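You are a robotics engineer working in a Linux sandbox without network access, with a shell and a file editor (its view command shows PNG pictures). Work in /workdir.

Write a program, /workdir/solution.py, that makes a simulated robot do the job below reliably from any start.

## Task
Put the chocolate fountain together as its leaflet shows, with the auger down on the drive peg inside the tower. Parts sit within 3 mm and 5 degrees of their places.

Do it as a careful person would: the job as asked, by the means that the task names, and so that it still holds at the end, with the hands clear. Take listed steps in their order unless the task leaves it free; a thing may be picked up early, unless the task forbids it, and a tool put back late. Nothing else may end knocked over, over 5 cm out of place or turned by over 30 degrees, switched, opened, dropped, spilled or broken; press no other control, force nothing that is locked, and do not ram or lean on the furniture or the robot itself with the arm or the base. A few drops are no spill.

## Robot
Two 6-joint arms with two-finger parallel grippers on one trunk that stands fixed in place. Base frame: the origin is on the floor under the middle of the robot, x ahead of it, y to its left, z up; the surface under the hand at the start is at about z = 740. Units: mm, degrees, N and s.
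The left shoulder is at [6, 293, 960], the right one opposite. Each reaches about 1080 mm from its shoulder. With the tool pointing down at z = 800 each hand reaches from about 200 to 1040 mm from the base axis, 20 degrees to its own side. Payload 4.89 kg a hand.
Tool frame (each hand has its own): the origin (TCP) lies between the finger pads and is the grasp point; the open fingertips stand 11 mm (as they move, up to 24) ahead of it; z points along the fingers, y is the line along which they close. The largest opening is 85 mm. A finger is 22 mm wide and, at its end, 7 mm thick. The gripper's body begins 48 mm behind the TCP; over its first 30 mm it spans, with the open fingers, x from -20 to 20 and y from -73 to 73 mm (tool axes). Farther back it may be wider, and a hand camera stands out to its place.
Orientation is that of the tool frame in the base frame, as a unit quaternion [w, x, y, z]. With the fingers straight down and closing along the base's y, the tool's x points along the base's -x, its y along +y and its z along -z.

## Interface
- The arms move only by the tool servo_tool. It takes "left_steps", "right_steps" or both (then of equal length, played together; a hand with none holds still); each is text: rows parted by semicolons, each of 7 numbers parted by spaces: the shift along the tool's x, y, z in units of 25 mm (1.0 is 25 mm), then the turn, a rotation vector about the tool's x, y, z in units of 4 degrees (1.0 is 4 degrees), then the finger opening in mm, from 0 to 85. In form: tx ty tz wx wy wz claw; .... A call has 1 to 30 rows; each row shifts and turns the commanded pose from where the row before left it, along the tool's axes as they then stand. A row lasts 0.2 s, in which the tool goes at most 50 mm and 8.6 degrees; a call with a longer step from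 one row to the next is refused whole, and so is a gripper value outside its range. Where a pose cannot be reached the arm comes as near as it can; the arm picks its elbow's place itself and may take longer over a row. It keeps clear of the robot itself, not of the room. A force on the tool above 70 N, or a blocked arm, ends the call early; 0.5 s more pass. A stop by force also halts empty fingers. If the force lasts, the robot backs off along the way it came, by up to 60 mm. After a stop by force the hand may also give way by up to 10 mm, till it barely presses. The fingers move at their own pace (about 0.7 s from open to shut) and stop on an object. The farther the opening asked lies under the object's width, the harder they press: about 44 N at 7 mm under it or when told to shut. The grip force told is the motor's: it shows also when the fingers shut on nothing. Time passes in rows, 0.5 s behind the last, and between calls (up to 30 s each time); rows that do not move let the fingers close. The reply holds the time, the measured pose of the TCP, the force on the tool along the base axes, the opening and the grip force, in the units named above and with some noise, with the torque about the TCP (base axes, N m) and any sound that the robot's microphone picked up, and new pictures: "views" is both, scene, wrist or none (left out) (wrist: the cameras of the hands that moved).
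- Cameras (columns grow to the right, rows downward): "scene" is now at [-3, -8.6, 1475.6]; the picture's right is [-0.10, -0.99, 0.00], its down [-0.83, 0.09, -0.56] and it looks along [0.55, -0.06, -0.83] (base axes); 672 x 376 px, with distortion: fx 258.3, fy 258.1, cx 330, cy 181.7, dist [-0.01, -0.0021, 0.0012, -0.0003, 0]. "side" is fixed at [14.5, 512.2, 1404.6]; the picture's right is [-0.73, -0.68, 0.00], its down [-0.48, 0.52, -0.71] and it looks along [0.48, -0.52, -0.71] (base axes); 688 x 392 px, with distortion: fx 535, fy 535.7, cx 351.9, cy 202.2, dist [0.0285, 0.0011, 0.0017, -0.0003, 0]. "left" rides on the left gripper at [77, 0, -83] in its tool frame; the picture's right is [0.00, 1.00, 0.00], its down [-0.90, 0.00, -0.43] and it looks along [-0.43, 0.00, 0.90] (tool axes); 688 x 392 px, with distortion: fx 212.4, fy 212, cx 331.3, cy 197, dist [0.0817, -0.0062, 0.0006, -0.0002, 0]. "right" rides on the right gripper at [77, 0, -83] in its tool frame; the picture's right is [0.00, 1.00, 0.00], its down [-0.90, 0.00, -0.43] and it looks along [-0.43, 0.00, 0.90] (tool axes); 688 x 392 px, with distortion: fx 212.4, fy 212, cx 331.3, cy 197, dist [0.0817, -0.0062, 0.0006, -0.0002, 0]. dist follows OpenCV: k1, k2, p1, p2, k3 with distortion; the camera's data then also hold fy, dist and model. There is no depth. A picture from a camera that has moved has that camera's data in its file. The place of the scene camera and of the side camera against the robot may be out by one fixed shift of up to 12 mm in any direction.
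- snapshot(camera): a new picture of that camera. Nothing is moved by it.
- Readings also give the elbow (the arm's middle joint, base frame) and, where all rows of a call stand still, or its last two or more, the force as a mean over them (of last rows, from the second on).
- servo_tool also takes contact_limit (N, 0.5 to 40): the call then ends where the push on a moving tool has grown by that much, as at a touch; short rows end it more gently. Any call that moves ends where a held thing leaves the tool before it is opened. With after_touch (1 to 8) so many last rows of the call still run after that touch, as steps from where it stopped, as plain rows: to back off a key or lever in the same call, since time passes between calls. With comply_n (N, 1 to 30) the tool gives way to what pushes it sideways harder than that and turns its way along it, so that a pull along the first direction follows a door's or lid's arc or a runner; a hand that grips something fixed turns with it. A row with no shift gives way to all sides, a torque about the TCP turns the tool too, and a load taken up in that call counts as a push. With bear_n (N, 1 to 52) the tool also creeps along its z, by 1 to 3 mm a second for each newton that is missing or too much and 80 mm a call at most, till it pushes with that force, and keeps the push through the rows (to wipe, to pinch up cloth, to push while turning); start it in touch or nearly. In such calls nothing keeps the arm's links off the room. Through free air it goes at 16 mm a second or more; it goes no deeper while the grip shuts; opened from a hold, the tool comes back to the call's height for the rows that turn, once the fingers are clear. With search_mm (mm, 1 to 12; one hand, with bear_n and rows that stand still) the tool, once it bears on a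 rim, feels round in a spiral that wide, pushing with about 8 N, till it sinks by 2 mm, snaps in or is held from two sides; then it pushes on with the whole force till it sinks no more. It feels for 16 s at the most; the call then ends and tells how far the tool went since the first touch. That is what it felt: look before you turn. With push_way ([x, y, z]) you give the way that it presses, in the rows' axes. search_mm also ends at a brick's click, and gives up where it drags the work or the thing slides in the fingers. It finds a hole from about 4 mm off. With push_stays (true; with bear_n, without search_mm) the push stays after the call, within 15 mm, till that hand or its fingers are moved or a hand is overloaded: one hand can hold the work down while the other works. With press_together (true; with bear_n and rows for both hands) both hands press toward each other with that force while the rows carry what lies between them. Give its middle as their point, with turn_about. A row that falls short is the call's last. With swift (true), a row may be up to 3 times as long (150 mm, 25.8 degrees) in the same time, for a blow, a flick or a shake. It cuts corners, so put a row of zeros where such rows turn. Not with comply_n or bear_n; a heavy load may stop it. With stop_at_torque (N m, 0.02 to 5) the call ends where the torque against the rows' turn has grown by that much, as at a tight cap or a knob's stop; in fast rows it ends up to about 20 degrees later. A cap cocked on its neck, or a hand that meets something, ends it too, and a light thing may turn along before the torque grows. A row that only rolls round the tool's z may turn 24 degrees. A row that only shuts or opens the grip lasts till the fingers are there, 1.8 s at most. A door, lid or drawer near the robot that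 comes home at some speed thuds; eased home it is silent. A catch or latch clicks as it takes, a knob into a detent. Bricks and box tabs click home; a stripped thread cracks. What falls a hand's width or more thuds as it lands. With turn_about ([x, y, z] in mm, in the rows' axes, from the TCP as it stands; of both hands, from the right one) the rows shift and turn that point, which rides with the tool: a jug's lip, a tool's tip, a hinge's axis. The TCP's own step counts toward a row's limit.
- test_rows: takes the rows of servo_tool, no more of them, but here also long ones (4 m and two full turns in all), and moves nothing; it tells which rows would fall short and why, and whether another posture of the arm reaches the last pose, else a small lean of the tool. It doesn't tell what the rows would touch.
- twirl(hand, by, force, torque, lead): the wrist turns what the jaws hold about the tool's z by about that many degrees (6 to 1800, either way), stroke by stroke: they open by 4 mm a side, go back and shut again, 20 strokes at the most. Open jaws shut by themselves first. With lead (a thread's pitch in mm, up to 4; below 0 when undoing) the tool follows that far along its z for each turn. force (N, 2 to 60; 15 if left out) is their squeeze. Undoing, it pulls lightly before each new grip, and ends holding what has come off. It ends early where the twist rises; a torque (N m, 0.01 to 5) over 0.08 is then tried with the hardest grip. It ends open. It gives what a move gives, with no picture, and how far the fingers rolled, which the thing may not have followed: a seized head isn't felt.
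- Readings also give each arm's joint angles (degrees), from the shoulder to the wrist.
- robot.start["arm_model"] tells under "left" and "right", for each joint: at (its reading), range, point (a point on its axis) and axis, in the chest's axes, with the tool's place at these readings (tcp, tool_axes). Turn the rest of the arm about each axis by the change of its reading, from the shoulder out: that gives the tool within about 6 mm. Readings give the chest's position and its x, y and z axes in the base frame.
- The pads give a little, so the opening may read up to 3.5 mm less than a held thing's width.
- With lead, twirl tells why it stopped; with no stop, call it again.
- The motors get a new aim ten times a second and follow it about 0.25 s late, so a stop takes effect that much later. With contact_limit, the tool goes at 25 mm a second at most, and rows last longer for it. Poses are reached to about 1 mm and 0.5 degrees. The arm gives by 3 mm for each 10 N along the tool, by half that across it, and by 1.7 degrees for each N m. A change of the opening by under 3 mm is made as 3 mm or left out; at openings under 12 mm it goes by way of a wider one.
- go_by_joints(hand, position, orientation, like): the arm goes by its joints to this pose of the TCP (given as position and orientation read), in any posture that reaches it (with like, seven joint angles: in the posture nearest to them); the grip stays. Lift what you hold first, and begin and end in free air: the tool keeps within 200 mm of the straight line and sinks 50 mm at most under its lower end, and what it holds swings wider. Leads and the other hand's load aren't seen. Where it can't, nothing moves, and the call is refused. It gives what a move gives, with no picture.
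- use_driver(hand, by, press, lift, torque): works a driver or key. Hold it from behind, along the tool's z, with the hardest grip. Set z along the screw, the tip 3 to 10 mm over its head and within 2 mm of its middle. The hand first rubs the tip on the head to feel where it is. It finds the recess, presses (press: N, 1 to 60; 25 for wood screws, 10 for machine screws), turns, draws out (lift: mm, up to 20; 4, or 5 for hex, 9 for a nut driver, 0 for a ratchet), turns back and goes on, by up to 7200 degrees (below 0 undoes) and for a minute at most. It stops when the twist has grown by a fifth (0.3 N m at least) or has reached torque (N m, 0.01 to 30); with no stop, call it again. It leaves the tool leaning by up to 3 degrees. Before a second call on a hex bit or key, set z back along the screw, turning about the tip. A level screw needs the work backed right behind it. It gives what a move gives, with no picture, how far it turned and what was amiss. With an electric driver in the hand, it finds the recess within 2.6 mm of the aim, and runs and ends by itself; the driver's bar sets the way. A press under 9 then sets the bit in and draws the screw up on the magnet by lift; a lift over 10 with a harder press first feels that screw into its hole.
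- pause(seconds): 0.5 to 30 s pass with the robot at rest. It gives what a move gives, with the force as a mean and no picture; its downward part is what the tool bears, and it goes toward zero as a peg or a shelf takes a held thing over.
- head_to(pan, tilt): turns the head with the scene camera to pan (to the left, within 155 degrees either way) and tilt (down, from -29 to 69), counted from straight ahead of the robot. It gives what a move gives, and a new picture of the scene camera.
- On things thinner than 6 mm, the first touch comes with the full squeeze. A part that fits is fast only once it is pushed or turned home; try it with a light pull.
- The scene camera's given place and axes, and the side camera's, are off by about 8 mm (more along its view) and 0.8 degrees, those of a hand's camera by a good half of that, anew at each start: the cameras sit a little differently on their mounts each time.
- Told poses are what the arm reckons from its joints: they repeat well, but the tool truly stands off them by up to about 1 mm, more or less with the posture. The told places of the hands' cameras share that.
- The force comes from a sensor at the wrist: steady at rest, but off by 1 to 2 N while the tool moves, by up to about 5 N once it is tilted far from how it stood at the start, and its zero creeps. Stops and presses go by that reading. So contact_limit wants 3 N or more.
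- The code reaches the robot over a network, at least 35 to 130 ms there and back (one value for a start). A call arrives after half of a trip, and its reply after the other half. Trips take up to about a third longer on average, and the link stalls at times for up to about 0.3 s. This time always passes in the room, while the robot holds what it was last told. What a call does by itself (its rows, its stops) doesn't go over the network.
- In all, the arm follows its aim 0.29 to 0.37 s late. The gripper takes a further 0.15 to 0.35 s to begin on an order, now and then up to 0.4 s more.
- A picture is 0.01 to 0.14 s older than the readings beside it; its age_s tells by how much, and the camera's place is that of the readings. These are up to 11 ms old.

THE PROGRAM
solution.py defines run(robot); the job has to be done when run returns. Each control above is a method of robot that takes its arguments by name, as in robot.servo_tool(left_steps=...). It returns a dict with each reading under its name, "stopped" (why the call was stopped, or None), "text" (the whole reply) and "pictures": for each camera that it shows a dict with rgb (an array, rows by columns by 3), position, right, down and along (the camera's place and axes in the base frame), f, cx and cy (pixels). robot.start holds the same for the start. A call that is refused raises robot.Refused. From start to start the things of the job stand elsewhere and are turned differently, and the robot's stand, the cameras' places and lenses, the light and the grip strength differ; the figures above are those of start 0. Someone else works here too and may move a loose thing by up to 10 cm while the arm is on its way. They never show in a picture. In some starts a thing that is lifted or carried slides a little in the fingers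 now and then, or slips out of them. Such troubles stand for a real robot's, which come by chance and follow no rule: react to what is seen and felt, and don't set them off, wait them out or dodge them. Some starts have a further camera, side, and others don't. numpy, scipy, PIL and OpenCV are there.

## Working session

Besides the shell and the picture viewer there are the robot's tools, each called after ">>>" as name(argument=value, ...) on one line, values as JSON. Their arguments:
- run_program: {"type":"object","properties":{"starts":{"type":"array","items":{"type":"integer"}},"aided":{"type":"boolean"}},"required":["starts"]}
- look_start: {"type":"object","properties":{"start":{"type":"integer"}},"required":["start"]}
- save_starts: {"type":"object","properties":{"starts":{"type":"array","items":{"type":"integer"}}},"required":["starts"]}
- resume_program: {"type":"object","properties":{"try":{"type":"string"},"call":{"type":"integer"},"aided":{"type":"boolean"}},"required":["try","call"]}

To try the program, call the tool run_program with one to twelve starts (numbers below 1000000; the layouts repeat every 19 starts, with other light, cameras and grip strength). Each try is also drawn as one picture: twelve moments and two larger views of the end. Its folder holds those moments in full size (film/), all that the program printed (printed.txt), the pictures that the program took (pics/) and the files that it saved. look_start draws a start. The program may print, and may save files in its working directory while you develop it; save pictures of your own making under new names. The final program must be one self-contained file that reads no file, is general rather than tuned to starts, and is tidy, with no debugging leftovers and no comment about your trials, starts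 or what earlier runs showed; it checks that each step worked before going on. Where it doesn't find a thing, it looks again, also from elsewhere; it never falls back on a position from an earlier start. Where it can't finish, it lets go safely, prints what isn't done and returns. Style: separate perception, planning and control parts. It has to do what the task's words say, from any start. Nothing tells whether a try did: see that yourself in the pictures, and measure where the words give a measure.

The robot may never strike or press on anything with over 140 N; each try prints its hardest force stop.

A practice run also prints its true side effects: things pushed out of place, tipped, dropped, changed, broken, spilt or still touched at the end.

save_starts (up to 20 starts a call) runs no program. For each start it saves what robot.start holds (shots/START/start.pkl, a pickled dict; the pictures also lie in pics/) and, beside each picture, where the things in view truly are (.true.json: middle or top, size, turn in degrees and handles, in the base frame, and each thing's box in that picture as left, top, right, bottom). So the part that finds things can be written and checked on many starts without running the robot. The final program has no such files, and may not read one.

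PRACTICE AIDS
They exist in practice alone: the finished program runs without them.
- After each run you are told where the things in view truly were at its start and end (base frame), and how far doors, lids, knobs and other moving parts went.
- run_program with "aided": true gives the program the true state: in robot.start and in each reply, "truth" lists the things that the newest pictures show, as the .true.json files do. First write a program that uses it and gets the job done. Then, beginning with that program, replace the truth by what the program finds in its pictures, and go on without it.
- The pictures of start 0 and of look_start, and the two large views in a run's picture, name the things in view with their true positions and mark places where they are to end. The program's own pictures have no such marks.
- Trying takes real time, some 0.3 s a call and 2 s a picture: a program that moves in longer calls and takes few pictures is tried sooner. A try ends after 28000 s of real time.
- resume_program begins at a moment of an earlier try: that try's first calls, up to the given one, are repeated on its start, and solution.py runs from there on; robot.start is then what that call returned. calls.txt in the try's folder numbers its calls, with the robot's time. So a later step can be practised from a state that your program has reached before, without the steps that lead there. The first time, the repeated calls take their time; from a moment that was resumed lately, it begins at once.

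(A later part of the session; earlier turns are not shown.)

View /tmp/sc0.png

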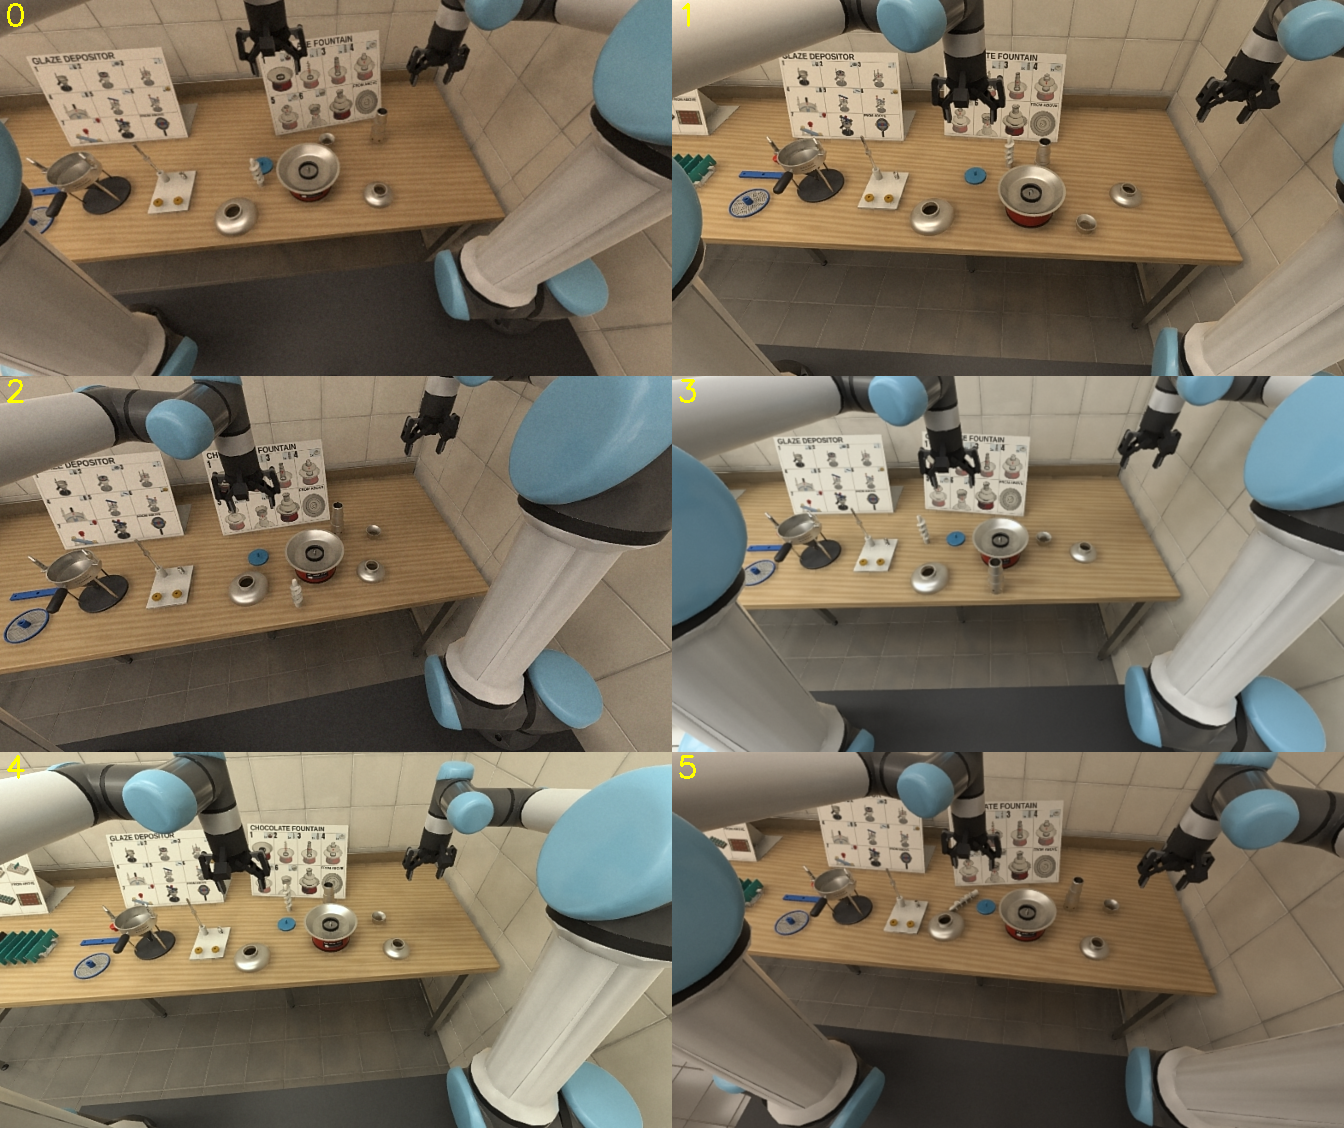

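View /tmp/sc1.png

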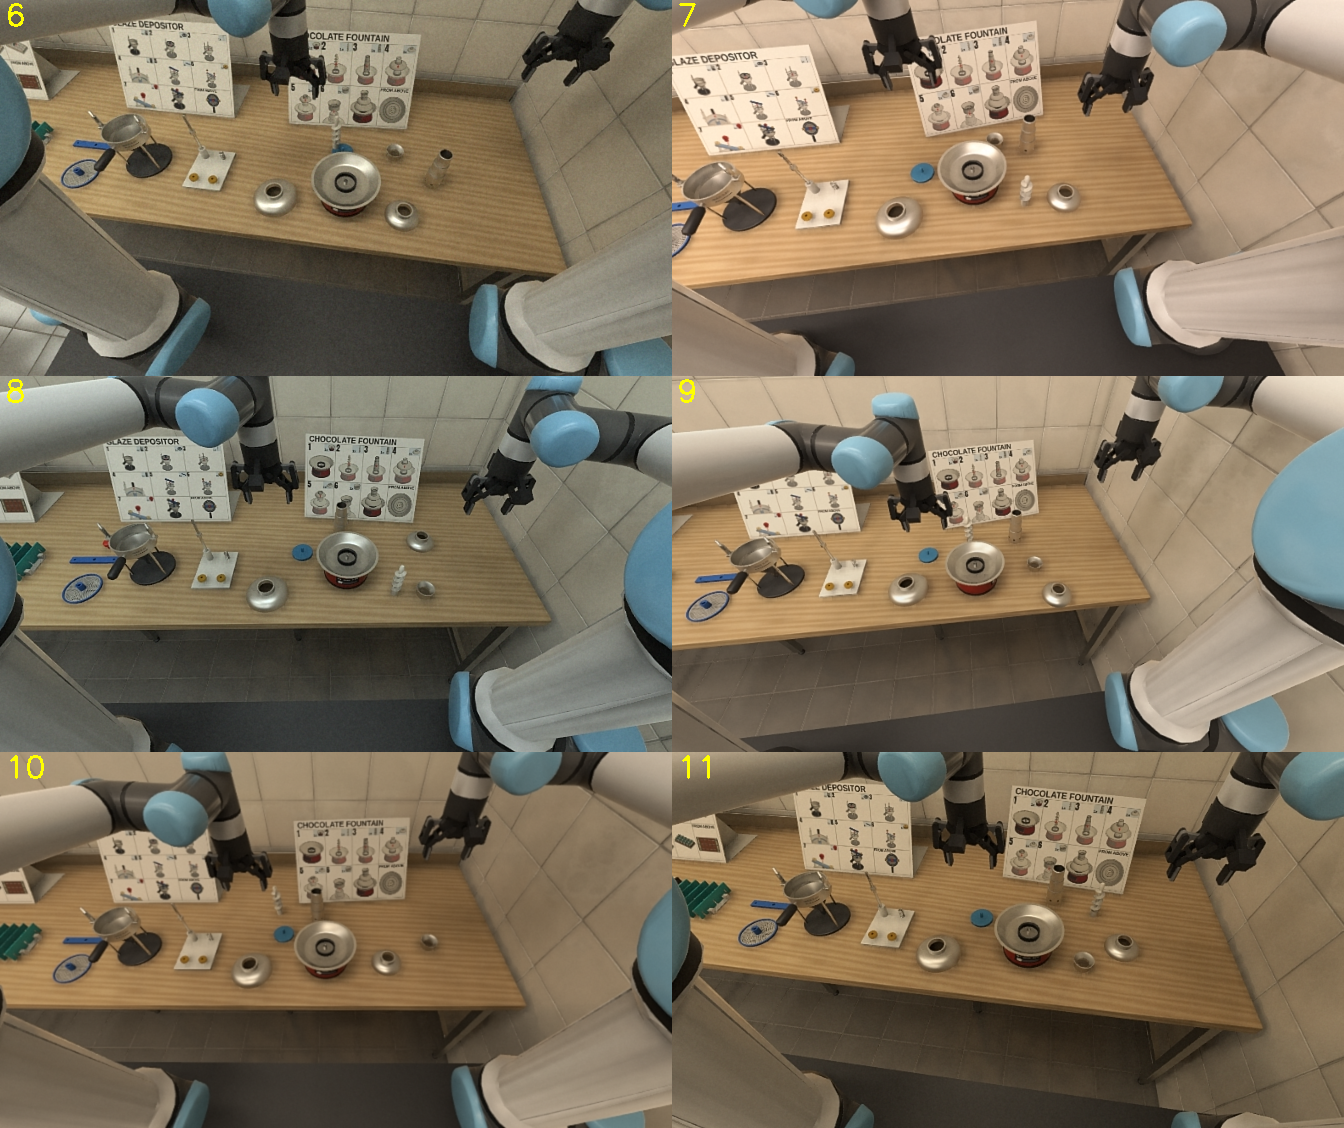

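View /tmp/sc2.png

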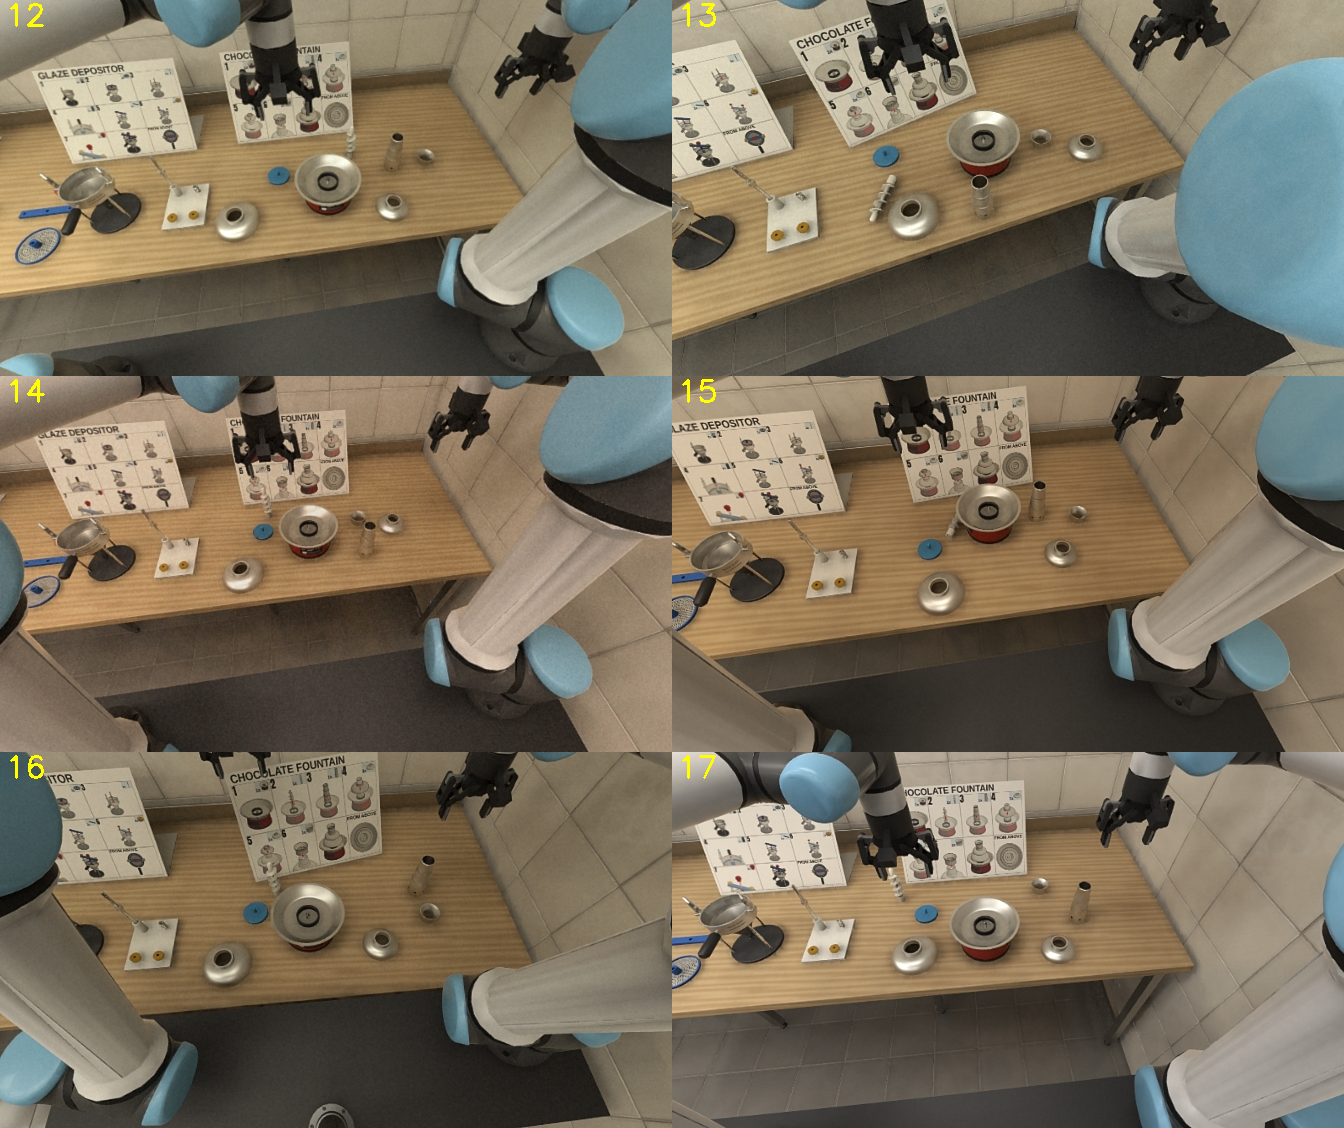

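```bash
cd /workdir; python3 -c "
import json,glob,pickle
for i in range(19):
    d={}
    for f in glob.glob(f'shots/{i}/pics/*.true.json'):
        for t in json.load(open(f))['things']: d[t['name']]=t
    s=pickle.load(open(f'shots/{i}/start.pkl','rb'))
    print(i,s['left_position'],s['right_position'],s['head pan, tilt'],list(s['pictures']))
    for n,t in sorted(d.items()): print('   ',n[-14:].ljust(14),[int(x) for x in t['centre']],[int(x) for x in t['size']],int(t['yaw']),t['tilt'],t['foot_top_z'][0], {k:v for k,v in t.items() if k not in ('name','centre','size','yaw','tilt','foot_top_z','box')} or '')
"
```

```text
0 [556.9, 62.9, 1097.8] [585.8, -340.0, 1022.0] [-5.9, 56.1] ['scene', 'right', 'left', 'side']
     fountain base [467, 13, 787] [188, 188, 94] -88 0 740.0 
    drying peg     [555, 170, 754] [72, 72, 28] -90 0 740.0 
    fountain crown [636, -60, 754] [56, 56, 28] 25 0 740.0 
    untain leaflet [818, -68, 873] [420, 193, 265] -82 0 740.0 
    fountain tower [638, -244, 808] [50, 50, 136] 98 0 740.0 
     fountain tier [370, 243, 761] [132, 132, 42] 88 0 740.0 
     fountain tier [402, -202, 758] [100, 100, 36] 148 0 740.0 
    white auger    [480, 171, 807] [31, 31, 134] 154 0 740.0 
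1 [552.4, 93.3, 1090.8] [617.2, -476.6, 1066.7] [2.3, 48.5] ['scene', 'right', 'left', 'side']
    rass thumb nut [585, 370, 756] [26, 26, 13] 90 0 750.0 
     fountain base [581, -56, 787] [188, 188, 94] 4 0 740.0 
    coil spring    [675, 370, 765] [15, 15, 30] -90 0 750.0 
    drying peg     [705, 120, 754] [72, 72, 28] -90 0 740.0 
    fountain crown [520, -214, 754] [56, 56, 28] -21 0 740.0 
    fountain tower [734, -96, 808] [50, 50, 136] -96 0 740.0 
     fountain tier [537, 231, 761] [132, 132, 42] -146 0 740.0 
    piston rod     [675, 430, 838] [16, 16, 176] -90 0 750.0 
     fountain tier [647, -359, 758] [100, 100, 36] -174 0 740.0 
    white auger    [759, 11, 807] [31, 31, 134] 169 0 740.0 
2 [555.5, 74.1, 1051.1] [664.8, -408.2, 1093.8] [-10.9, 49.8] ['scene', 'right', 'left', 'side']
    rass thumb nut [535, 370, 756] [26, 26, 13] 90 0 750.0 
     fountain base [578, -74, 787] [188, 188, 94] -92 0 740.0 
    coil spring    [625, 370, 765] [15, 15, 30] -90 0 750.0 
    drying peg     [655, 120, 754] [72, 72, 28] -90 0 740.0 
    fountain crown [694, -314, 754] [56, 56, 28] -92 0 740.0 
    untain leaflet [893, 47, 873] [420, 193, 265] -88 0 740.0 
    fountain tower [730, -180, 808] [50, 50, 136] 119 0 740.0 
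     fountain tier [529, 152, 761] [132, 132, 42] -92 0 740.0 
    piston rod     [625, 430, 838] [16, 16, 176] -90 0 750.0 
     fountain tier [526, -258, 758] [100, 100, 36] -25 0 740.0 
    white auger    [441, -1, 807] [31, 31, 134] 54 0 740.0 
    te parts board [580, 400, 765] [120, 150, 50] -90 0 740.0 
3 [587.0, 119.6, 1070.0] [670.0, -398.8, 1067.2] [-1.0, 49.7] ['scene', 'right', 'left', 'side']
    rass thumb nut [585, 420, 756] [26, 26, 13] 90 0 750.0 
     fountain base [625, 0, 787] [188, 188, 94] -94 0 740.0 
    coil spring    [675, 420, 765] [15, 15, 30] -90 0 750.0 
    drying peg     [705, 170, 754] [72, 72, 28] -90 0 740.0 
    fountain crown [683, -161, 754] [56, 56, 28] -63 0 740.0 
    untain leaflet [953, 97, 873] [420, 193, 265] -98 0 740.0 
    fountain tower [479, 17, 808] [50, 50, 136] -172 0 740.0 
     fountain tier [523, 241, 761] [132, 132, 42] -85 0 740.0 
    piston rod     [675, 480, 838] [16, 16, 176] -90 0 750.0 
     fountain tier [624, -301, 758] [100, 100, 36] -100 0 740.0 
    white auger    [692, 279, 807] [31, 31, 134] 168 0 740.0 
4 [533.8, 171.1, 1096.9] [659.0, -340.6, 1012.5] [-4.7, 46.5] ['scene', 'right', 'left', 'side']
    rass thumb nut [635, 430, 756] [26, 26, 13] 90 0 750.0 
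     fountain base [669, -51, 787] [188, 188, 94] -87 0 740.0 
    coil spring    [725, 370, 765] [15, 15, 30] -90 0 750.0 
    drying peg     [755, 120, 754] [72, 72, 28] -90 0 740.0 
    fountain crown [745, -249, 754] [56, 56, 28] -44 0 740.0 
    fountain tower [822, -56, 808] [50, 50, 136] 170 0 740.0 
     fountain tier [599, 237, 761] [132, 132, 42] 174 0 740.0 
    piston rod     [725, 430, 838] [16, 16, 176] -90 0 750.0 
     fountain tier [593, -286, 758] [100, 100, 36] -175 0 740.0 
    white auger    [843, 111, 807] [31, 31, 134] 129 0 740.0 
    te parts board [680, 400, 765] [120, 150, 50] -90 0 740.0 
5 [545.5, 129.2, 1028.4] [517.4, -345.9, 1034.1] [5.3, 52.5] ['scene', 'right', 'left', 'side']
    rass thumb nut [535, 430, 756] [26, 26, 13] 90 0 750.0 
     fountain base [583, -30, 787] [188, 188, 94] -88 0 740.0 
    coil spring    [625, 370, 765] [15, 15, 30] -90 0 750.0 
    drying peg     [655, 120, 754] [72, 72, 28] -90 0 740.0 
    fountain crown [696, -343, 754] [56, 56, 28] 128 0 740.0 
    untain leaflet [883, 67, 873] [420, 193, 265] -81 0 740.0 
    fountain tower [691, -195, 808] [50, 50, 136] -126 0 740.0 
     fountain tier [550, 249, 761] [132, 132, 42] -99 0 740.0 
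    piston rod     [625, 430, 838] [16, 16, 176] -90 0 750.0 
     fountain tier [512, -267, 758] [100, 100, 36] -64 0 740.0 
    white auger    [669, 207, 754] [31, 31, 134] 51 90 734.0 
    te parts board [580, 400, 765] [120, 150, 50] -90 0 740.0 
6 [537.3, 160.3, 1028.4] [599.8, -404.3, 1082.3] [7.3, 55.8] ['scene', 'right', 'left', 'side']
    rass thumb nut [435, 480, 756] [26, 26, 13] 90 0 750.0 
     fountain base [441, 19, 787] [188, 188, 94] -87 0 740.0 
    coil spring    [525, 420, 765] [15, 15, 30] -90 0 750.0 
    drying peg     [609, 42, 754] [72, 72, 28] -94 0 740.0 
    fountain crown [621, -127, 754] [56, 56, 28] 74 0 740.0 
    untain leaflet [828, 45, 873] [420, 193, 265] -86 0 740.0 
    fountain tower [529, -244, 808] [50, 50, 136] 74 0 740.0 
     fountain tier [409, 221, 761] [132, 132, 42] -171 0 740.0 
    piston rod     [525, 480, 838] [16, 16, 176] -90 0 750.0 
     fountain tier [400, -152, 758] [100, 100, 36] 91 0 740.0 
    white auger    [624, 68, 817] [31, 31, 134] -135 0 750.0 
    te parts board [480, 450, 765] [120, 150, 50] -90 0 740.0 
7 [547.7, 120.0, 1076.6] [468.8, -307.0, 1021.8] [-7.3, 55.6] ['scene', 'right', 'left', 'side']
     fountain base [492, 13, 787] [188, 188, 94] -88 0 740.0 
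    coil spring    [525, 420, 765] [15, 15, 30] -90 0 750.0 
    drying peg     [555, 170, 754] [72, 72, 28] -90 0 740.0 
    fountain crown [646, -65, 754] [56, 56, 28] -33 0 740.0 
    untain leaflet [829, -32, 873] [420, 193, 265] -82 0 740.0 
    fountain tower [612, -166, 808] [50, 50, 136] -49 0 740.0 
     fountain tier [409, 231, 761] [132, 132, 42] -152 0 740.0 
    piston rod     [525, 480, 838] [16, 16, 176] -90 0 750.0 
     fountain tier [413, -242, 758] [100, 100, 36] -143 0 740.0 
    white auger    [408, -125, 807] [31, 31, 134] -17 0 740.0 
8 [546.2, 125.8, 1061.7] [527.6, -403.0, 1043.1] [-1.3, 50.0] ['scene', 'right', 'left', 'side']
    rass thumb nut [535, 380, 756] [26, 26, 13] 90 0 750.0 
     fountain base [571, -76, 787] [188, 188, 94] -90 0 740.0 
    coil spring    [625, 320, 765] [15, 15, 30] -90 0 750.0 
    drying peg     [655, 70, 754] [72, 72, 28] -90 0 740.0 
    fountain crown [485, -316, 754] [56, 56, 28] -152 0 740.0 
    fountain tower [749, -65, 808] [50, 50, 136] -45 0 740.0 
     fountain tier [487, 171, 761] [132, 132, 42] -83 0 740.0 
    piston rod     [625, 380, 838] [16, 16, 176] -90 0 750.0 
     fountain tier [706, -352, 758] [100, 100, 36] 157 0 740.0 
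    white auger    [486, -223, 807] [31, 31, 134] 85 0 740.0 
    te parts board [580, 350, 765] [120, 150, 50] -90 0 740.0 
9 [548.3, 116.0, 1019.9] [579.6, -388.6, 1115.5] [-7.1, 48.7] ['scene', 'right', 'left', 'side']
    rass thumb nut [585, 420, 756] [26, 26, 13] 90 0 750.0 
     fountain base [577, -2, 787] [188, 188, 94] -15 0 740.0 
    coil spring    [675, 420, 765] [15, 15, 30] -90 0 750.0 
    drying peg     [705, 170, 754] [72, 72, 28] -90 0 740.0 
    fountain crown [608, -212, 754] [56, 56, 28] -123 0 740.0 
    fountain tower [758, -164, 808] [50, 50, 136] -45 0 740.0 
     fountain tier [557, 227, 761] [132, 132, 42] -30 0 740.0 
    piston rod     [675, 480, 838] [16, 16, 176] -90 0 750.0 
     fountain tier [482, -264, 758] [100, 100, 36] 49 0 740.0 
    white auger    [755, 14, 807] [31, 31, 134] 152 0 740.0 
    te parts board [630, 450, 765] [120, 150, 50] -90 0 740.0 
10 [516.6, 216.4, 1042.8] [562.7, -279.8, 1101.9] [0.1, 51.6] ['scene', 'right', 'left', 'side']
    rass thumb nut [485, 480, 756] [26, 26, 13] 90 0 750.0 
     fountain base [494, 19, 787] [188, 188, 94] -87 0 740.0 
    coil spring    [575, 420, 765] [15, 15, 30] -90 0 750.0 
    drying peg     [605, 170, 754] [72, 72, 28] -90 0 740.0 
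    fountain crown [557, -332, 754] [56, 56, 28] 57 0 740.0 
    fountain tower [684, 51, 808] [50, 50, 136] -107 0 740.0 
     fountain tier [456, 258, 761] [132, 132, 42] -65 0 740.0 
    piston rod     [575, 480, 838] [16, 16, 176] -90 0 750.0 
     fountain tier [486, -181, 758] [100, 100, 36] 136 0 740.0 
    white auger    [711, 198, 807] [31, 31, 134] 0 0 740.0 
    te parts board [530, 450, 765] [120, 150, 50] -90 0 740.0 
11 [539.0, 155.0, 1055.3] [516.8, -297.5, 1079.9] [7.2, 50.0] ['scene', 'right', 'left', 'side']
    rass thumb nut [535, 480, 756] [26, 26, 13] 90 0 750.0 
     fountain base [557, 17, 787] [188, 188, 94] -86 0 740.0 
    coil spring    [625, 420, 765] [15, 15, 30] -90 0 750.0 
    drying peg     [655, 170, 754] [72, 72, 28] -90 0 740.0 
    fountain crown [516, -142, 754] [56, 56, 28] 92 0 740.0 
    fountain tower [767, -55, 808] [50, 50, 136] 1 0 740.0 
     fountain tier [505, 271, 761] [132, 132, 42] 117 0 740.0 
    piston rod     [625, 480, 838] [16, 16, 176] -90 0 750.0 
     fountain tier [593, -258, 758] [100, 100, 36] 30 0 740.0 
    white auger    [717, -182, 807] [31, 31, 134] -3 0 740.0 
    te parts board [580, 450, 765] [120, 150, 50] -90 0 740.0 
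12 [474.1, 9.5, 1104.5] [528.1, -553.6, 1052.7] [-8.0, 52.9] ['scene', 'right', 'left', 'side']
     fountain base [505, -79, 787] [188, 188, 94] -89 0 740.0 
    drying peg     [605, 70, 754] [72, 72, 28] -90 0 740.0 
    fountain crown [599, -421, 754] [56, 56, 28] 123 0 740.0 
    fountain tower [590, -302, 808] [50, 50, 136] 133 0 740.0 
     fountain tier [454, 197, 761] [132, 132, 42] -86 0 740.0 
     fountain tier [433, -262, 758] [100, 100, 36] -151 0 740.0 
    white auger    [657, -176, 807] [31, 31, 134] -19 0 740.0 
13 [472.4, -44.4, 1104.6] [406.9, -492.6, 1075.6] [-20.9, 57.6] ['scene', 'right', 'left', 'side']
     fountain base [546, -165, 787] [188, 188, 94] 98 0 740.0 
    drying peg     [646, 98, 754] [72, 72, 28] -100 0 740.0 
    fountain crown [541, -330, 754] [56, 56, 28] -166 0 740.0 
    fountain tower [387, -109, 808] [50, 50, 136] 26 0 740.0 
     fountain tier [432, 60, 761] [132, 132, 42] -44 0 740.0 
     fountain tier [479, -441, 758] [100, 100, 36] -82 0 740.0 
    white auger    [503, 125, 754] [31, 31, 134] -123 90 734.0 
14 [558.9, 42.1, 1065.6] [619.7, -450.5, 1054.8] [-8.8, 54.4] ['scene', 'right', 'left', 'side']
     fountain base [585, -40, 787] [188, 188, 94] -90 0 740.0 
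    coil spring    [625, 370, 765] [15, 15, 30] -90 0 750.0 
    drying peg     [655, 120, 754] [72, 72, 28] -90 0 740.0 
    fountain crown [663, -227, 754] [56, 56, 28] 177 0 740.0 
    untain leaflet [906, -13, 873] [420, 193, 265] -89 0 740.0 
    fountain tower [516, -221, 808] [50, 50, 136] -2 0 740.0 
     fountain tier [482, 185, 761] [132, 132, 42] -115 0 740.0 
     fountain tier [629, -348, 758] [100, 100, 36] -176 0 740.0 
    white auger    [732, 97, 807] [31, 31, 134] 68 0 740.0 
15 [554.4, 80.7, 1077.3] [568.8, -429.4, 1042.3] [-8.6, 56.1] ['scene', 'right', 'left', 'side']
    rass thumb nut [435, 370, 756] [26, 26, 13] 90 0 750.0 
     fountain base [586, -61, 787] [188, 188, 94] -176 0 740.0 
    coil spring    [525, 370, 765] [15, 15, 30] -90 0 750.0 
    drying peg     [522, 127, 754] [72, 72, 28] -76 0 740.0 
    fountain crown [581, -347, 754] [56, 56, 28] -3 0 740.0 
    untain leaflet [838, -22, 873] [420, 193, 265] -84 0 740.0 
    fountain tower [606, -215, 808] [50, 50, 136] -68 0 740.0 
     fountain tier [371, 100, 761] [132, 132, 42] 151 0 740.0 
    piston rod     [525, 430, 838] [16, 16, 176] -90 0 750.0 
     fountain tier [451, -259, 758] [100, 100, 36] 79 0 740.0 
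    white auger    [614, 36, 754] [31, 31, 134] -118 90 734.0 
16 [637.6, 139.9, 1057.5] [491.1, -347.4, 1028.1] [-5.5, 61.2] ['scene', 'right', 'left', 'side']
     fountain base [387, 17, 787] [188, 188, 94] -92 0 740.0 
    drying peg     [455, 170, 754] [72, 72, 28] -90 0 740.0 
    fountain crown [400, -328, 754] [56, 56, 28] -45 0 740.0 
    untain leaflet [703, -14, 873] [420, 193, 265] -79 0 740.0 
    fountain tower [495, -315, 808] [50, 50, 136] -58 0 740.0 
     fountain tier [302, 242, 761] [132, 132, 42] -46 0 740.0 
     fountain tier [323, -176, 758] [100, 100, 36] -33 0 740.0 
    white auger    [523, 108, 807] [31, 31, 134] 124 0 740.0 
17 [541.4, 144.6, 1046.1] [573.9, -332.5, 1067.2] [-5.6, 51.6] ['scene', 'right', 'left', 'side']
    rass thumb nut [585, 480, 756] [26, 26, 13] 90 0 750.0 
     fountain base [577, -10, 787] [188, 188, 94] 0 0 740.0 
    coil spring    [675, 420, 765] [15, 15, 30] -90 0 750.0 
    drying peg     [705, 170, 754] [72, 72, 28] -90 0 740.0 
    fountain crown [780, -202, 754] [56, 56, 28] 107 0 740.0 
    fountain tower [641, -296, 808] [50, 50, 136] -150 0 740.0 
     fountain tier [550, 195, 761] [132, 132, 42] 119 0 740.0 
    piston rod     [675, 480, 838] [16, 16, 176] -90 0 750.0 
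     fountain tier [528, -213, 758] [100, 100, 36] -99 0 740.0 
    white auger    [780, 256, 807] [31, 31, 134] 64 0 740.0 
    te parts board [630, 450, 765] [120, 150, 50] -90 0 740.0 
18 [533.8, 173.1, 1094.7] [635.9, -406.2, 1064.2] [7.6, 53.8] ['scene', 'right', 'left', 'side']
    rass thumb nut [485, 420, 756] [26, 26, 13] 90 0 750.0 
     fountain base [465, -30, 787] [188, 188, 94] 172 0 740.0 
    coil spring    [575, 420, 765] [15, 15, 30] -90 0 750.0 
    drying peg     [605, 170, 754] [72, 72, 28] -90 0 740.0 
    fountain crown [558, -232, 754] [56, 56, 28] -179 0 740.0 
    fountain tower [642, 65, 808] [50, 50, 136] 13 0 740.0 
     fountain tier [453, 252, 761] [132, 132, 42] 28 0 740.0 
    piston rod     [575, 480, 838] [16, 16, 176] -90 0 750.0 
     fountain tier [449, -268, 758] [100, 100, 36] 23 0 740.0 
    white auger    [661, -16, 807] [31, 31, 134] 164 0 740.0 
    te parts board [530, 450, 765] [120, 150, 50] -90 0 740.0 
```

```bash
mkdir -p /workdir/dev; cd /workdir; cat > dev/lib0.py <<'EOF'
import numpy as np, pickle, cv2
from scipy.spatial.transform import Rotation as Rot
DOWN=np.array([[-1.,0,0],[0,1,0],[0,0,-1]])
def Rz(a): return Rot.from_euler('z',a,degrees=True).as_matrix()
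def Ry(a): return Rot.from_euler('y',a,degrees=True).as_matrix()
def Rx(a): return Rot.from_euler('x',a,degrees=True).as_matrix()
def q2R(q): return Rot.from_quat([q[1],q[2],q[3],q[0]]).as_matrix()
class Bot:
    def __init__(s,robot):
        s.r=robot; s.last=dict(robot.start); s.grip={h:min(85,robot.start[h+'_grip_width']) for h in ('left','right')}; s.log=[]
    def pose(s,h): return np.array(s.last[h+'_position'],float),q2R(s.last[h+'_orientation'])
    def rows(s,h,p,R,grip,step=40,ang=7):
        p0,R0=s.pose(h); p=np.array(p,float)
        rv=Rot.from_matrix(R0.T@R).as_rotvec()
        n=max(1,int(np.ceil(max(np.linalg.norm(p-p0)/step,np.degrees(np.linalg.norm(rv))/ang))))
        out=[]
        for i in range(n):
            Ri=R0@Rot.from_rotvec(rv*i/n).as_matrix()
            out.append(list(Ri.T@(p-p0)/n/25)+list(np.degrees(rv)/n/4)+[grip])
        return out
    def play(s,h,rows,**kw):
        for k in range(0,len(rows),30):
            txt='; '.join(' '.join('%.4f'%v for v in r) for r in rows[k:k+30])
            r=s.r.servo_tool(**{h+'_steps':txt},**kw); s.last.update(r)
            if r['stopped']: print('STOP',r['stopped']); break
        return r
    def move(s,h,p,R,grip=None,step=40,ang=7,**kw):
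        if grip is not None: s.grip[h]=grip
        r=s.play(h,s.rows(h,p,R,s.grip[h],step,ang),**kw)
        pp,RR=s.pose(h)
        print('move',h,np.round(p,1),'err',np.round(pp-p,1),round(np.degrees(Rot.from_matrix(RR.T@R).magnitude()),2),'F',r[h+'_wrist_force'],'w',r[h+'_grip_width'],'t',r['t'],r[h+'_joint angles'])
        return r
    def setgrip(s,h,g):
        s.grip[h]=g; r=s.play(h,[[0]*6+[g]]*3); print('grip',g,r[h+'_grip_width'],r[h+'_gripper_force'],r[h+'_wrist_force']); return r
    def snap(s,c,tag=''):
        r=s.r.snapshot(camera=c); s.last.update(r)
        s.log.append(dict(tag=tag,cam=c,pic=r['pictures'][c],state={k:v for k,v in s.last.items() if k not in('pictures','arm_model')}))
        pickle.dump(s.log,open('log.pkl','wb'))
        return r
def cam_pose(target,dist,yaw,pitch):
    """tool pose so that the hand camera looks at target; pitch: camera's angle from straight down"""
    R=Rz(yaw)@Ry(-(pitch-25.6))@DOWN
    al=R@np.array([-0.432,0,0.902]); c=np.array(target,float)-dist*al
    return c-R@np.array([77,0,-83.]),R
EOF
cat > dev/e1.py <<'EOF'
def run(robot):
    b=Bot(robot)
    T={t['name']:np.array(t['centre']) for t in robot.start['truth']} if isinstance(robot.start['truth'],list) else None
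    print(robot.start['truth'])
    b.move('right',[500,-520,1100],DOWN)
    # leaflet
    for dy,dz in((0,0),(100,50),(-100,50),(100,-40),(-100,-40)):
        d=260 if dy==0 else 175
        tgt=np.array([818-dy*0.14+dz*0.5,-68+dy,873+dz])
        p,R=cam_pose(tgt,d+20,8,45)
        b.move('left',p,R); b.snap('left','leaf')
    b.move('left',[500,0,1050],DOWN)
    for name,yaw in(('chocolate fountain base',0),('large fountain tier',0),('white auger',0)):
        c=T[name]
        for pitch,d in((0,190),(25,200)):
            p,R=cam_pose([c[0],c[1],c[2]+25],d,yaw,pitch)
            p[2]=max(p[2],915)
            b.move('left',p,R); b.snap('left',name)
    b.move('left',[500,400,1100],DOWN)
    for name,yaw in(('fountain tower',0),('fountain crown',0),('small fountain tier',0)):
        c=T[name]
        for pitch,d in((0,190),(25,200)):
            p,R=cam_pose([c[0],c[1],c[2]+25],d,yaw,pitch)
            p[2]=max(p[2],915)
            b.move('right',p,R); b.snap('right',name)
    print(b.last['text'])
EOF
cat dev/lib0.py dev/e1.py > solution.py
```

```text
(no output)
```

>>> run_program(starts=[0], aided=true)

```text
start 0: the program ran to its end; ended at 44 s after 37 calls; force stops 0; side effects: none; picture: runs/003_start0/film.png
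truly, at the start (base frame, mm): chocolate fountain base middle [467.0, 13.0, 787.0], turned -88.0 degrees; white auger middle [480.0, 171.0, 807.0], turned 154.0 degrees; fountain tower middle [638.0, -244.0, 808.0], turned 98.0 degrees; large fountain tier middle [370.0, 243.0, 761.0], turned 88.0 degrees; small fountain tier middle [402.0, -202.0, 758.0], turned 148.0 degrees; fountain crown middle [636.0, -60.0, 754.0], turned 25.0 degrees; drying peg middle [555.0, 170.0, 754.0], turned -90.0 degrees; fountain leaflet middle [818.0, -68.0, 873.0], turned -82.0 degrees
truly, at the end (base frame, mm): chocolate fountain base middle [467.0, 13.0, 787.0], turned -88.0 degrees; white auger middle [480.0, 171.0, 807.0], turned 154.0 degrees; fountain tower middle [638.0, -244.0, 808.0], turned 98.0 degrees; large fountain tier middle [370.0, 243.0, 761.0], turned 88.0 degrees; small fountain tier middle [402.0, -202.0, 758.0], turned 148.0 degrees; fountain crown middle [636.0, -60.0, 754.0], turned 25.0 degrees; piston rod middle [525.0, 480.0, 838.0], turned -90.0 degrees; coil spring middle [525.0, 420.0, 765.0], turned -90.0 degrees; brass thumb nut middle [435.0, 420.0, 756.0], turned 90.0 degrees; brass thumb nut middle [435.0, 480.0, 756.0], turned 90.0 degrees; white parts board middle [480.0, 450.0, 765.0], turned -90.0 degrees; glaze depositor middle [455.0, 660.0, 842.0], turned -90.0 degrees; drying peg middle [555.0, 170.0, 754.0], turned -90.0 degrees; fountain leaflet middle [818.0, -68.0, 873.0], turned -82.0 degrees
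8.3] err [-0.5 -0.6 -0.4] 0.17 F [-0.2, 0.2, -0.8] w 85.2 t 3.6 [31.6, 41.3, 0.0, 57.3, 113.7, 102.4, 37.9]
move left [ 791.7   26.8 1008.2] err [-0.1  0.5 -0.2] 0.14 F [-0.4, -0.2, -0.6] w 85.2 t 5.3 [21.7, 40.3, 0.0, 61.0, 118.5, 99.5, 28.2]
move left [ 819.7 -173.2 1008.2] err [-5.6 32.2  0.3] 0.25 F [0.2, 0.1, -0.7] w 85.2 t 7.5 [31.6, 71.4, 0.0, 1.6, 88.2, 102.1, 38.1]
move left [746.7  26.8 918.2] err [ 0.9 -0.2  0.2] 0.25 F [-0.2, -0.1, -0.1] w 85.2 t 10.5 [23.0, 39.3, 0.0, 76.7, 132.9, 99.7, 29.7]
move left [ 774.7 -173.2  918.2] err [-0.4  0.7 -0.8] 0.15 F [0.1, -0.2, -0.7] w 85.2 t 13.4 [34.8, 63.1, 0.0, 31.6, 109.1, 103.2, 41.2]
move left [ 500    0 1050] err [ 0.6 -0.6 -0.4] 0.23 F [-0.1, 0.3, -0.2] w 85.2 t 16.9 [31.0, 15.1, 0.0, 86.5, 101.6, 90.0, 30.7]
move left [500.6  13.  915. ] err [-0.2  0.9 -0.2] 0.24 F [0.3, 0.1, 0.5] w 85.2 t 18.4 [25.4, 30.3, 0.0, 82.9, 89.8, 79.3, 23.3]
move left [458.6  13.  915. ] err [ 0.6 -0.5  0.6] 0.35 F [0.2, 0.1, 0.5] w 85.2 t 20.1 [31.8, 16.9, 0.0, 105.2, 121.7, 89.6, 31.7]
move left [403.6 243.  915. ] err [-0.8 -0.3  0.8] 0.26 F [0.4, 0.0, 0.7] w 85.2 t 22.1 [5.4, 5.2, 0.0, 116.5, 96.2, 87.5, 5.0]
move left [361.6 243.  915. ] err [ 0.4  0.7 -0.5] 0.47 F [0.4, 0.6, 0.2] w 85.2 t 23.8 [8.2, -13.6, 0.0, 136.9, 122.5, 90.5, 8.1]
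move left [513.6 171.  915. ] err [-1.2  0.2  0.4] 0.28 F [0.4, 0.1, 0.6] w 85.2 t 26.5 [11.4, 21.6, 0.0, 95.5, 91.8, 85.2, 10.2]
move left [471.6 171.  929.5] err [ 0.1 -0.2  0.1] 0.4 F [0.4, 0.2, 0.1] w 85.2 t 28.4 [15.0, 4.5, 0.0, 118.2, 122.4, 89.8, 15.0]
move left [ 500  400 1100] err [ 0.9 -1.2 -0.6] 0.26 F [-0.2, -0.1, 0.1] w 85.2 t 31.6 [-14.9, -9.2, 0.0, 104.7, 95.1, 90.0, -14.8]
move right [ 671.6 -244.   915. ] err [-0.2  0.5 -0.3] 0.38 F [-1.1, 0.6, -0.1] w 85.2 t 34.0 [3.3, 38.2, 0.0, 69.4, 81.7, 88.5, 2.7]
move right [ 629.6 -244.   930.5] err [ 0.8 -0.3 -0.5] 0.52 F [-0.2, 0.5, 0.0] w 85.2 t 36.5 [4.1, 19.1, 0.0, 99.8, 118.6, 89.9, 4.4]
move right [669.6 -60.  915. ] err [-0.9  1.  -0.7] 0.38 F [-0.8, 0.5, 0.0] w 85.2 t 38.4 [17.3, 47.4, 0.0, 53.3, 75.9, 82.9, 15.7]
move right [627.6 -60.  915. ] err [ 0.5 -0.8  0.1] 0.57 F [0.1, 0.8, 0.2] w 85.2 t 40.2 [20.6, 29.2, 0.0, 87.1, 116.1, 89.5, 20.8]
move right [ 435.6 -202.   915. ] err [ 0.7 -0.6  1.4] 0.3 F [-0.4, 0.6, -0.1] w 85.2 t 42.2 [9.7, 11.1, 0.0, 109.4, 95.4, 86.0, 8.8]
move right [ 393.6 -202.   915. ] err [ 0.4 -0.6  0.3] 0.57 F [-0.2, 0.6, 0.3] w 85.2 t 43.9 [13.2, -5.8, 0.0, 130.6, 123.7, 89.6, 13.1]
taken
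```

```bash
cd /workdir; ls runs/003_start0 runs/003_start0/pics; head -c 2500 runs/003_start0/printed.txt; cat runs/003_start0/calls.txt | head -20; cat > dev/mont.py <<'EOF'
import sys,cv2,numpy as np,glob
def mont(files,out,cols=2,scale=1,crop=None):
    ims=[]
    for f in files:
        im=cv2.imread(f) if isinstance(f,str) else f
        if crop: im=im[crop[1]:crop[3],crop[0]:crop[2]]
        im=cv2.resize(im,None,fx=scale,fy=scale,interpolation=cv2.INTER_CUBIC)
        if isinstance(f,str): cv2.putText(im,f.split('/')[-1],(5,15),0,0.5,(0,255,255),1)
        ims.append(im)
    H=max(i.shape[0] for i in ims);W=max(i.shape[1] for i in ims)
    ims=[cv2.copyMakeBorder(i,0,H-i.shape[0],0,W-i.shape[1],0) for i in ims]
    while len(ims)%cols: ims.append(ims[0]*0)
    cv2.imwrite(out,np.vstack([np.hstack(ims[j:j+cols]) for j in range(0,len(ims),cols)]))
if __name__=='__main__':
    mont(sys.argv[4:],sys.argv[1],int(sys.argv[2]),float(sys.argv[3]))
EOF
```

```text
runs/003_start0:
calls.txt
film
film.png
log.pkl
pics
printed.txt
solution.py

runs/003_start0/pics:
000_left.json
000_left.png
000_right.json
000_right.png
000_scene.json
000_scene.png
000_side.json
000_side.png
003_left.json
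003_left.png
006_left.json
006_left.png
008_left.json
008_left.png
011_left.json
011_left.png
013_left.json
013_left.png
017_left.json
017_left.png
019_left.json
019_left.png
022_left.json
022_left.png
024_left.json
024_left.png
026_left.json
026_left.png
029_left.json
029_left.png
033_right.json
033_right.png
035_right.json
035_right.png
037_right.json
037_right.png
040_right.json
040_right.png
042_right.json
042_right.png
044_right.json
044_right.png
[{'name': 'chocolate fountain base', 'centre': [467.0, 13.0, 787.0], 'size': [188.0, 188.0, 94.0], 'yaw': -88.0, 'tilt': 0, 'foot_top_z': [740.0, 834.0]}, {'name': 'white auger', 'centre': [480.0, 171.0, 807.0], 'size': [31.0, 31.0, 134.0], 'yaw': 154.0, 'tilt': 0, 'foot_top_z': [740.0, 874.0]}, {'name': 'fountain tower', 'centre': [638.0, -244.0, 808.0], 'size': [50.0, 50.0, 136.0], 'yaw': 98.0, 'tilt': 0, 'foot_top_z': [740.0, 876.0]}, {'name': 'large fountain tier', 'centre': [370.0, 243.0, 761.0], 'size': [132.0, 132.0, 42.0], 'yaw': 88.0, 'tilt': 0, 'foot_top_z': [740.0, 782.0]}, {'name': 'small fountain tier', 'centre': [402.0, -202.0, 758.0], 'size': [100.0, 100.0, 36.0], 'yaw': 148.0, 'tilt': 0, 'foot_top_z': [740.0, 776.0]}, {'name': 'fountain crown', 'centre': [636.0, -60.0, 754.0], 'size': [56.0, 56.0, 28.0], 'yaw': 25.0, 'tilt': 0, 'foot_top_z': [740.0, 768.0]}, {'name': 'drying peg', 'centre': [555.0, 170.0, 754.0], 'size': [72.0, 72.0, 28.0], 'yaw': -90.0, 'tilt': 0, 'foot_top_z': [740.0, 768.0]}, {'name': 'fountain leaflet', 'centre': [818.0, -68.0, 873.0], 'size': [420.0, 193.0, 265.0], 'yaw': -82.0, 'tilt': 0, 'foot_top_z': [740.0, 1005.0]}]
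STOP stopped in row 6 (right hand): the arm was blocked (forearm on something outside); the commanded pose is now the measured one
move right [ 500 -520 1100] err [ 29.7  65.6 -27.5] 0.77 F [0.0, 0.2, -0.2] w 85.2 t 1.7 [-21.0, -4.9, 0.0, 105.1, 100.6, 89.6, -21.6]
move left [ 721.2  -81.6 1018.3] err [-0.5 -0.6 -0.4] 0.17 F [-0.2, 0.2, -0.8] w 85.2 t 3.6 [31.6, 41.3, 0.0, 57.3, 113.7, 102.4, 37.9]
move left [ 791.7   26.8 1008.2] err [-0.1  0.5 -0.2] 0.14 F [-0.4, -0.2, -0.6] w 85.2 t 5.3 [21.7, 40.3, 0.0, 61.0, 118.5, 99.5, 28.2]
move left [ 819.7 -173.2 1008.2] err [-5.6 32.2  0.3] 0.25 F [0.2, 0.1, -0.7] w 85.2 t 7.5 [31.6, 71.4, 0.0, 1.6, 88.2, 102.1, 38.1]
move left [746.7  26.8 918.2] err [ 0.9 -0.2  0.2] 0.25 F [-0.2, -0.1, -0.1] w 85.2 t 10.5 [23.0, 39.3, 0.0, 76.7, 132.9, 99.7, 29.7]
move left [ 774.7 -173.2  918.2] err [-0.4  0.7 -0.8] 0.15 F [0.1, -0.2, -0.7] w 85.2 t 13.4 [34.8, 63.1, 0.0, 31.6, 109.1, 103.2, 41.2]
move left [ 500    0 1050] err [ 0.6 -0.6 -0.4] 0.23 F [-0.1, 0.3, -0.2] w 85.2 t 16.9 [31.0, 15.1, 0.0, 86.5, 101.6, 90.0, 30.7]
move left [500.6  13.  915. ] err [-0.2  0.9 -0.2] 0.24 F [0.3, 0.1, 0.5] w 85.2 t 18.4 [25.4, 30.3, 0.0, 82.9, 89.8, 79.3, 23.3]
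move left [458.6  13.  915. ] err [ 0.6 -0.5  0.6] 0.35 F [0.2, 0.1, 0.5] w 85.2 t 20.1 [31.8, 16.9, 0.0, 105.2, 121.7, 81 1.7 s servo_tool
2 3.6 s servo_tool
3 3.8 s snapshot
4 5.3 s servo_tool
5 5.4 s snapshot
6 7.5 s servo_tool
7 7.6 s snapshot
8 10.5 s servo_tool
9 10.6 s snapshot
10 13.4 s servo_tool
11 13.5 s snapshot
12 16.9 s servo_tool
13 18.4 s servo_tool
14 18.5 s snapshot
15 20.1 s servo_tool
16 20.2 s snapshot
17 22.1 s servo_tool
18 22.2 s snapshot
19 23.8 s servo_tool
20 23.9 s snapshot
```

```bash
cd /workdir/runs/003_start0/pics; python3 ../../../dev/mont.py /tmp/a.png 1 2 003_left.png;  python3 ../../../dev/mont.py /tmp/b.png 2 1.3 006_left.png 008_left.png 011_left.png 013_left.png
```

```text
(no output)
```

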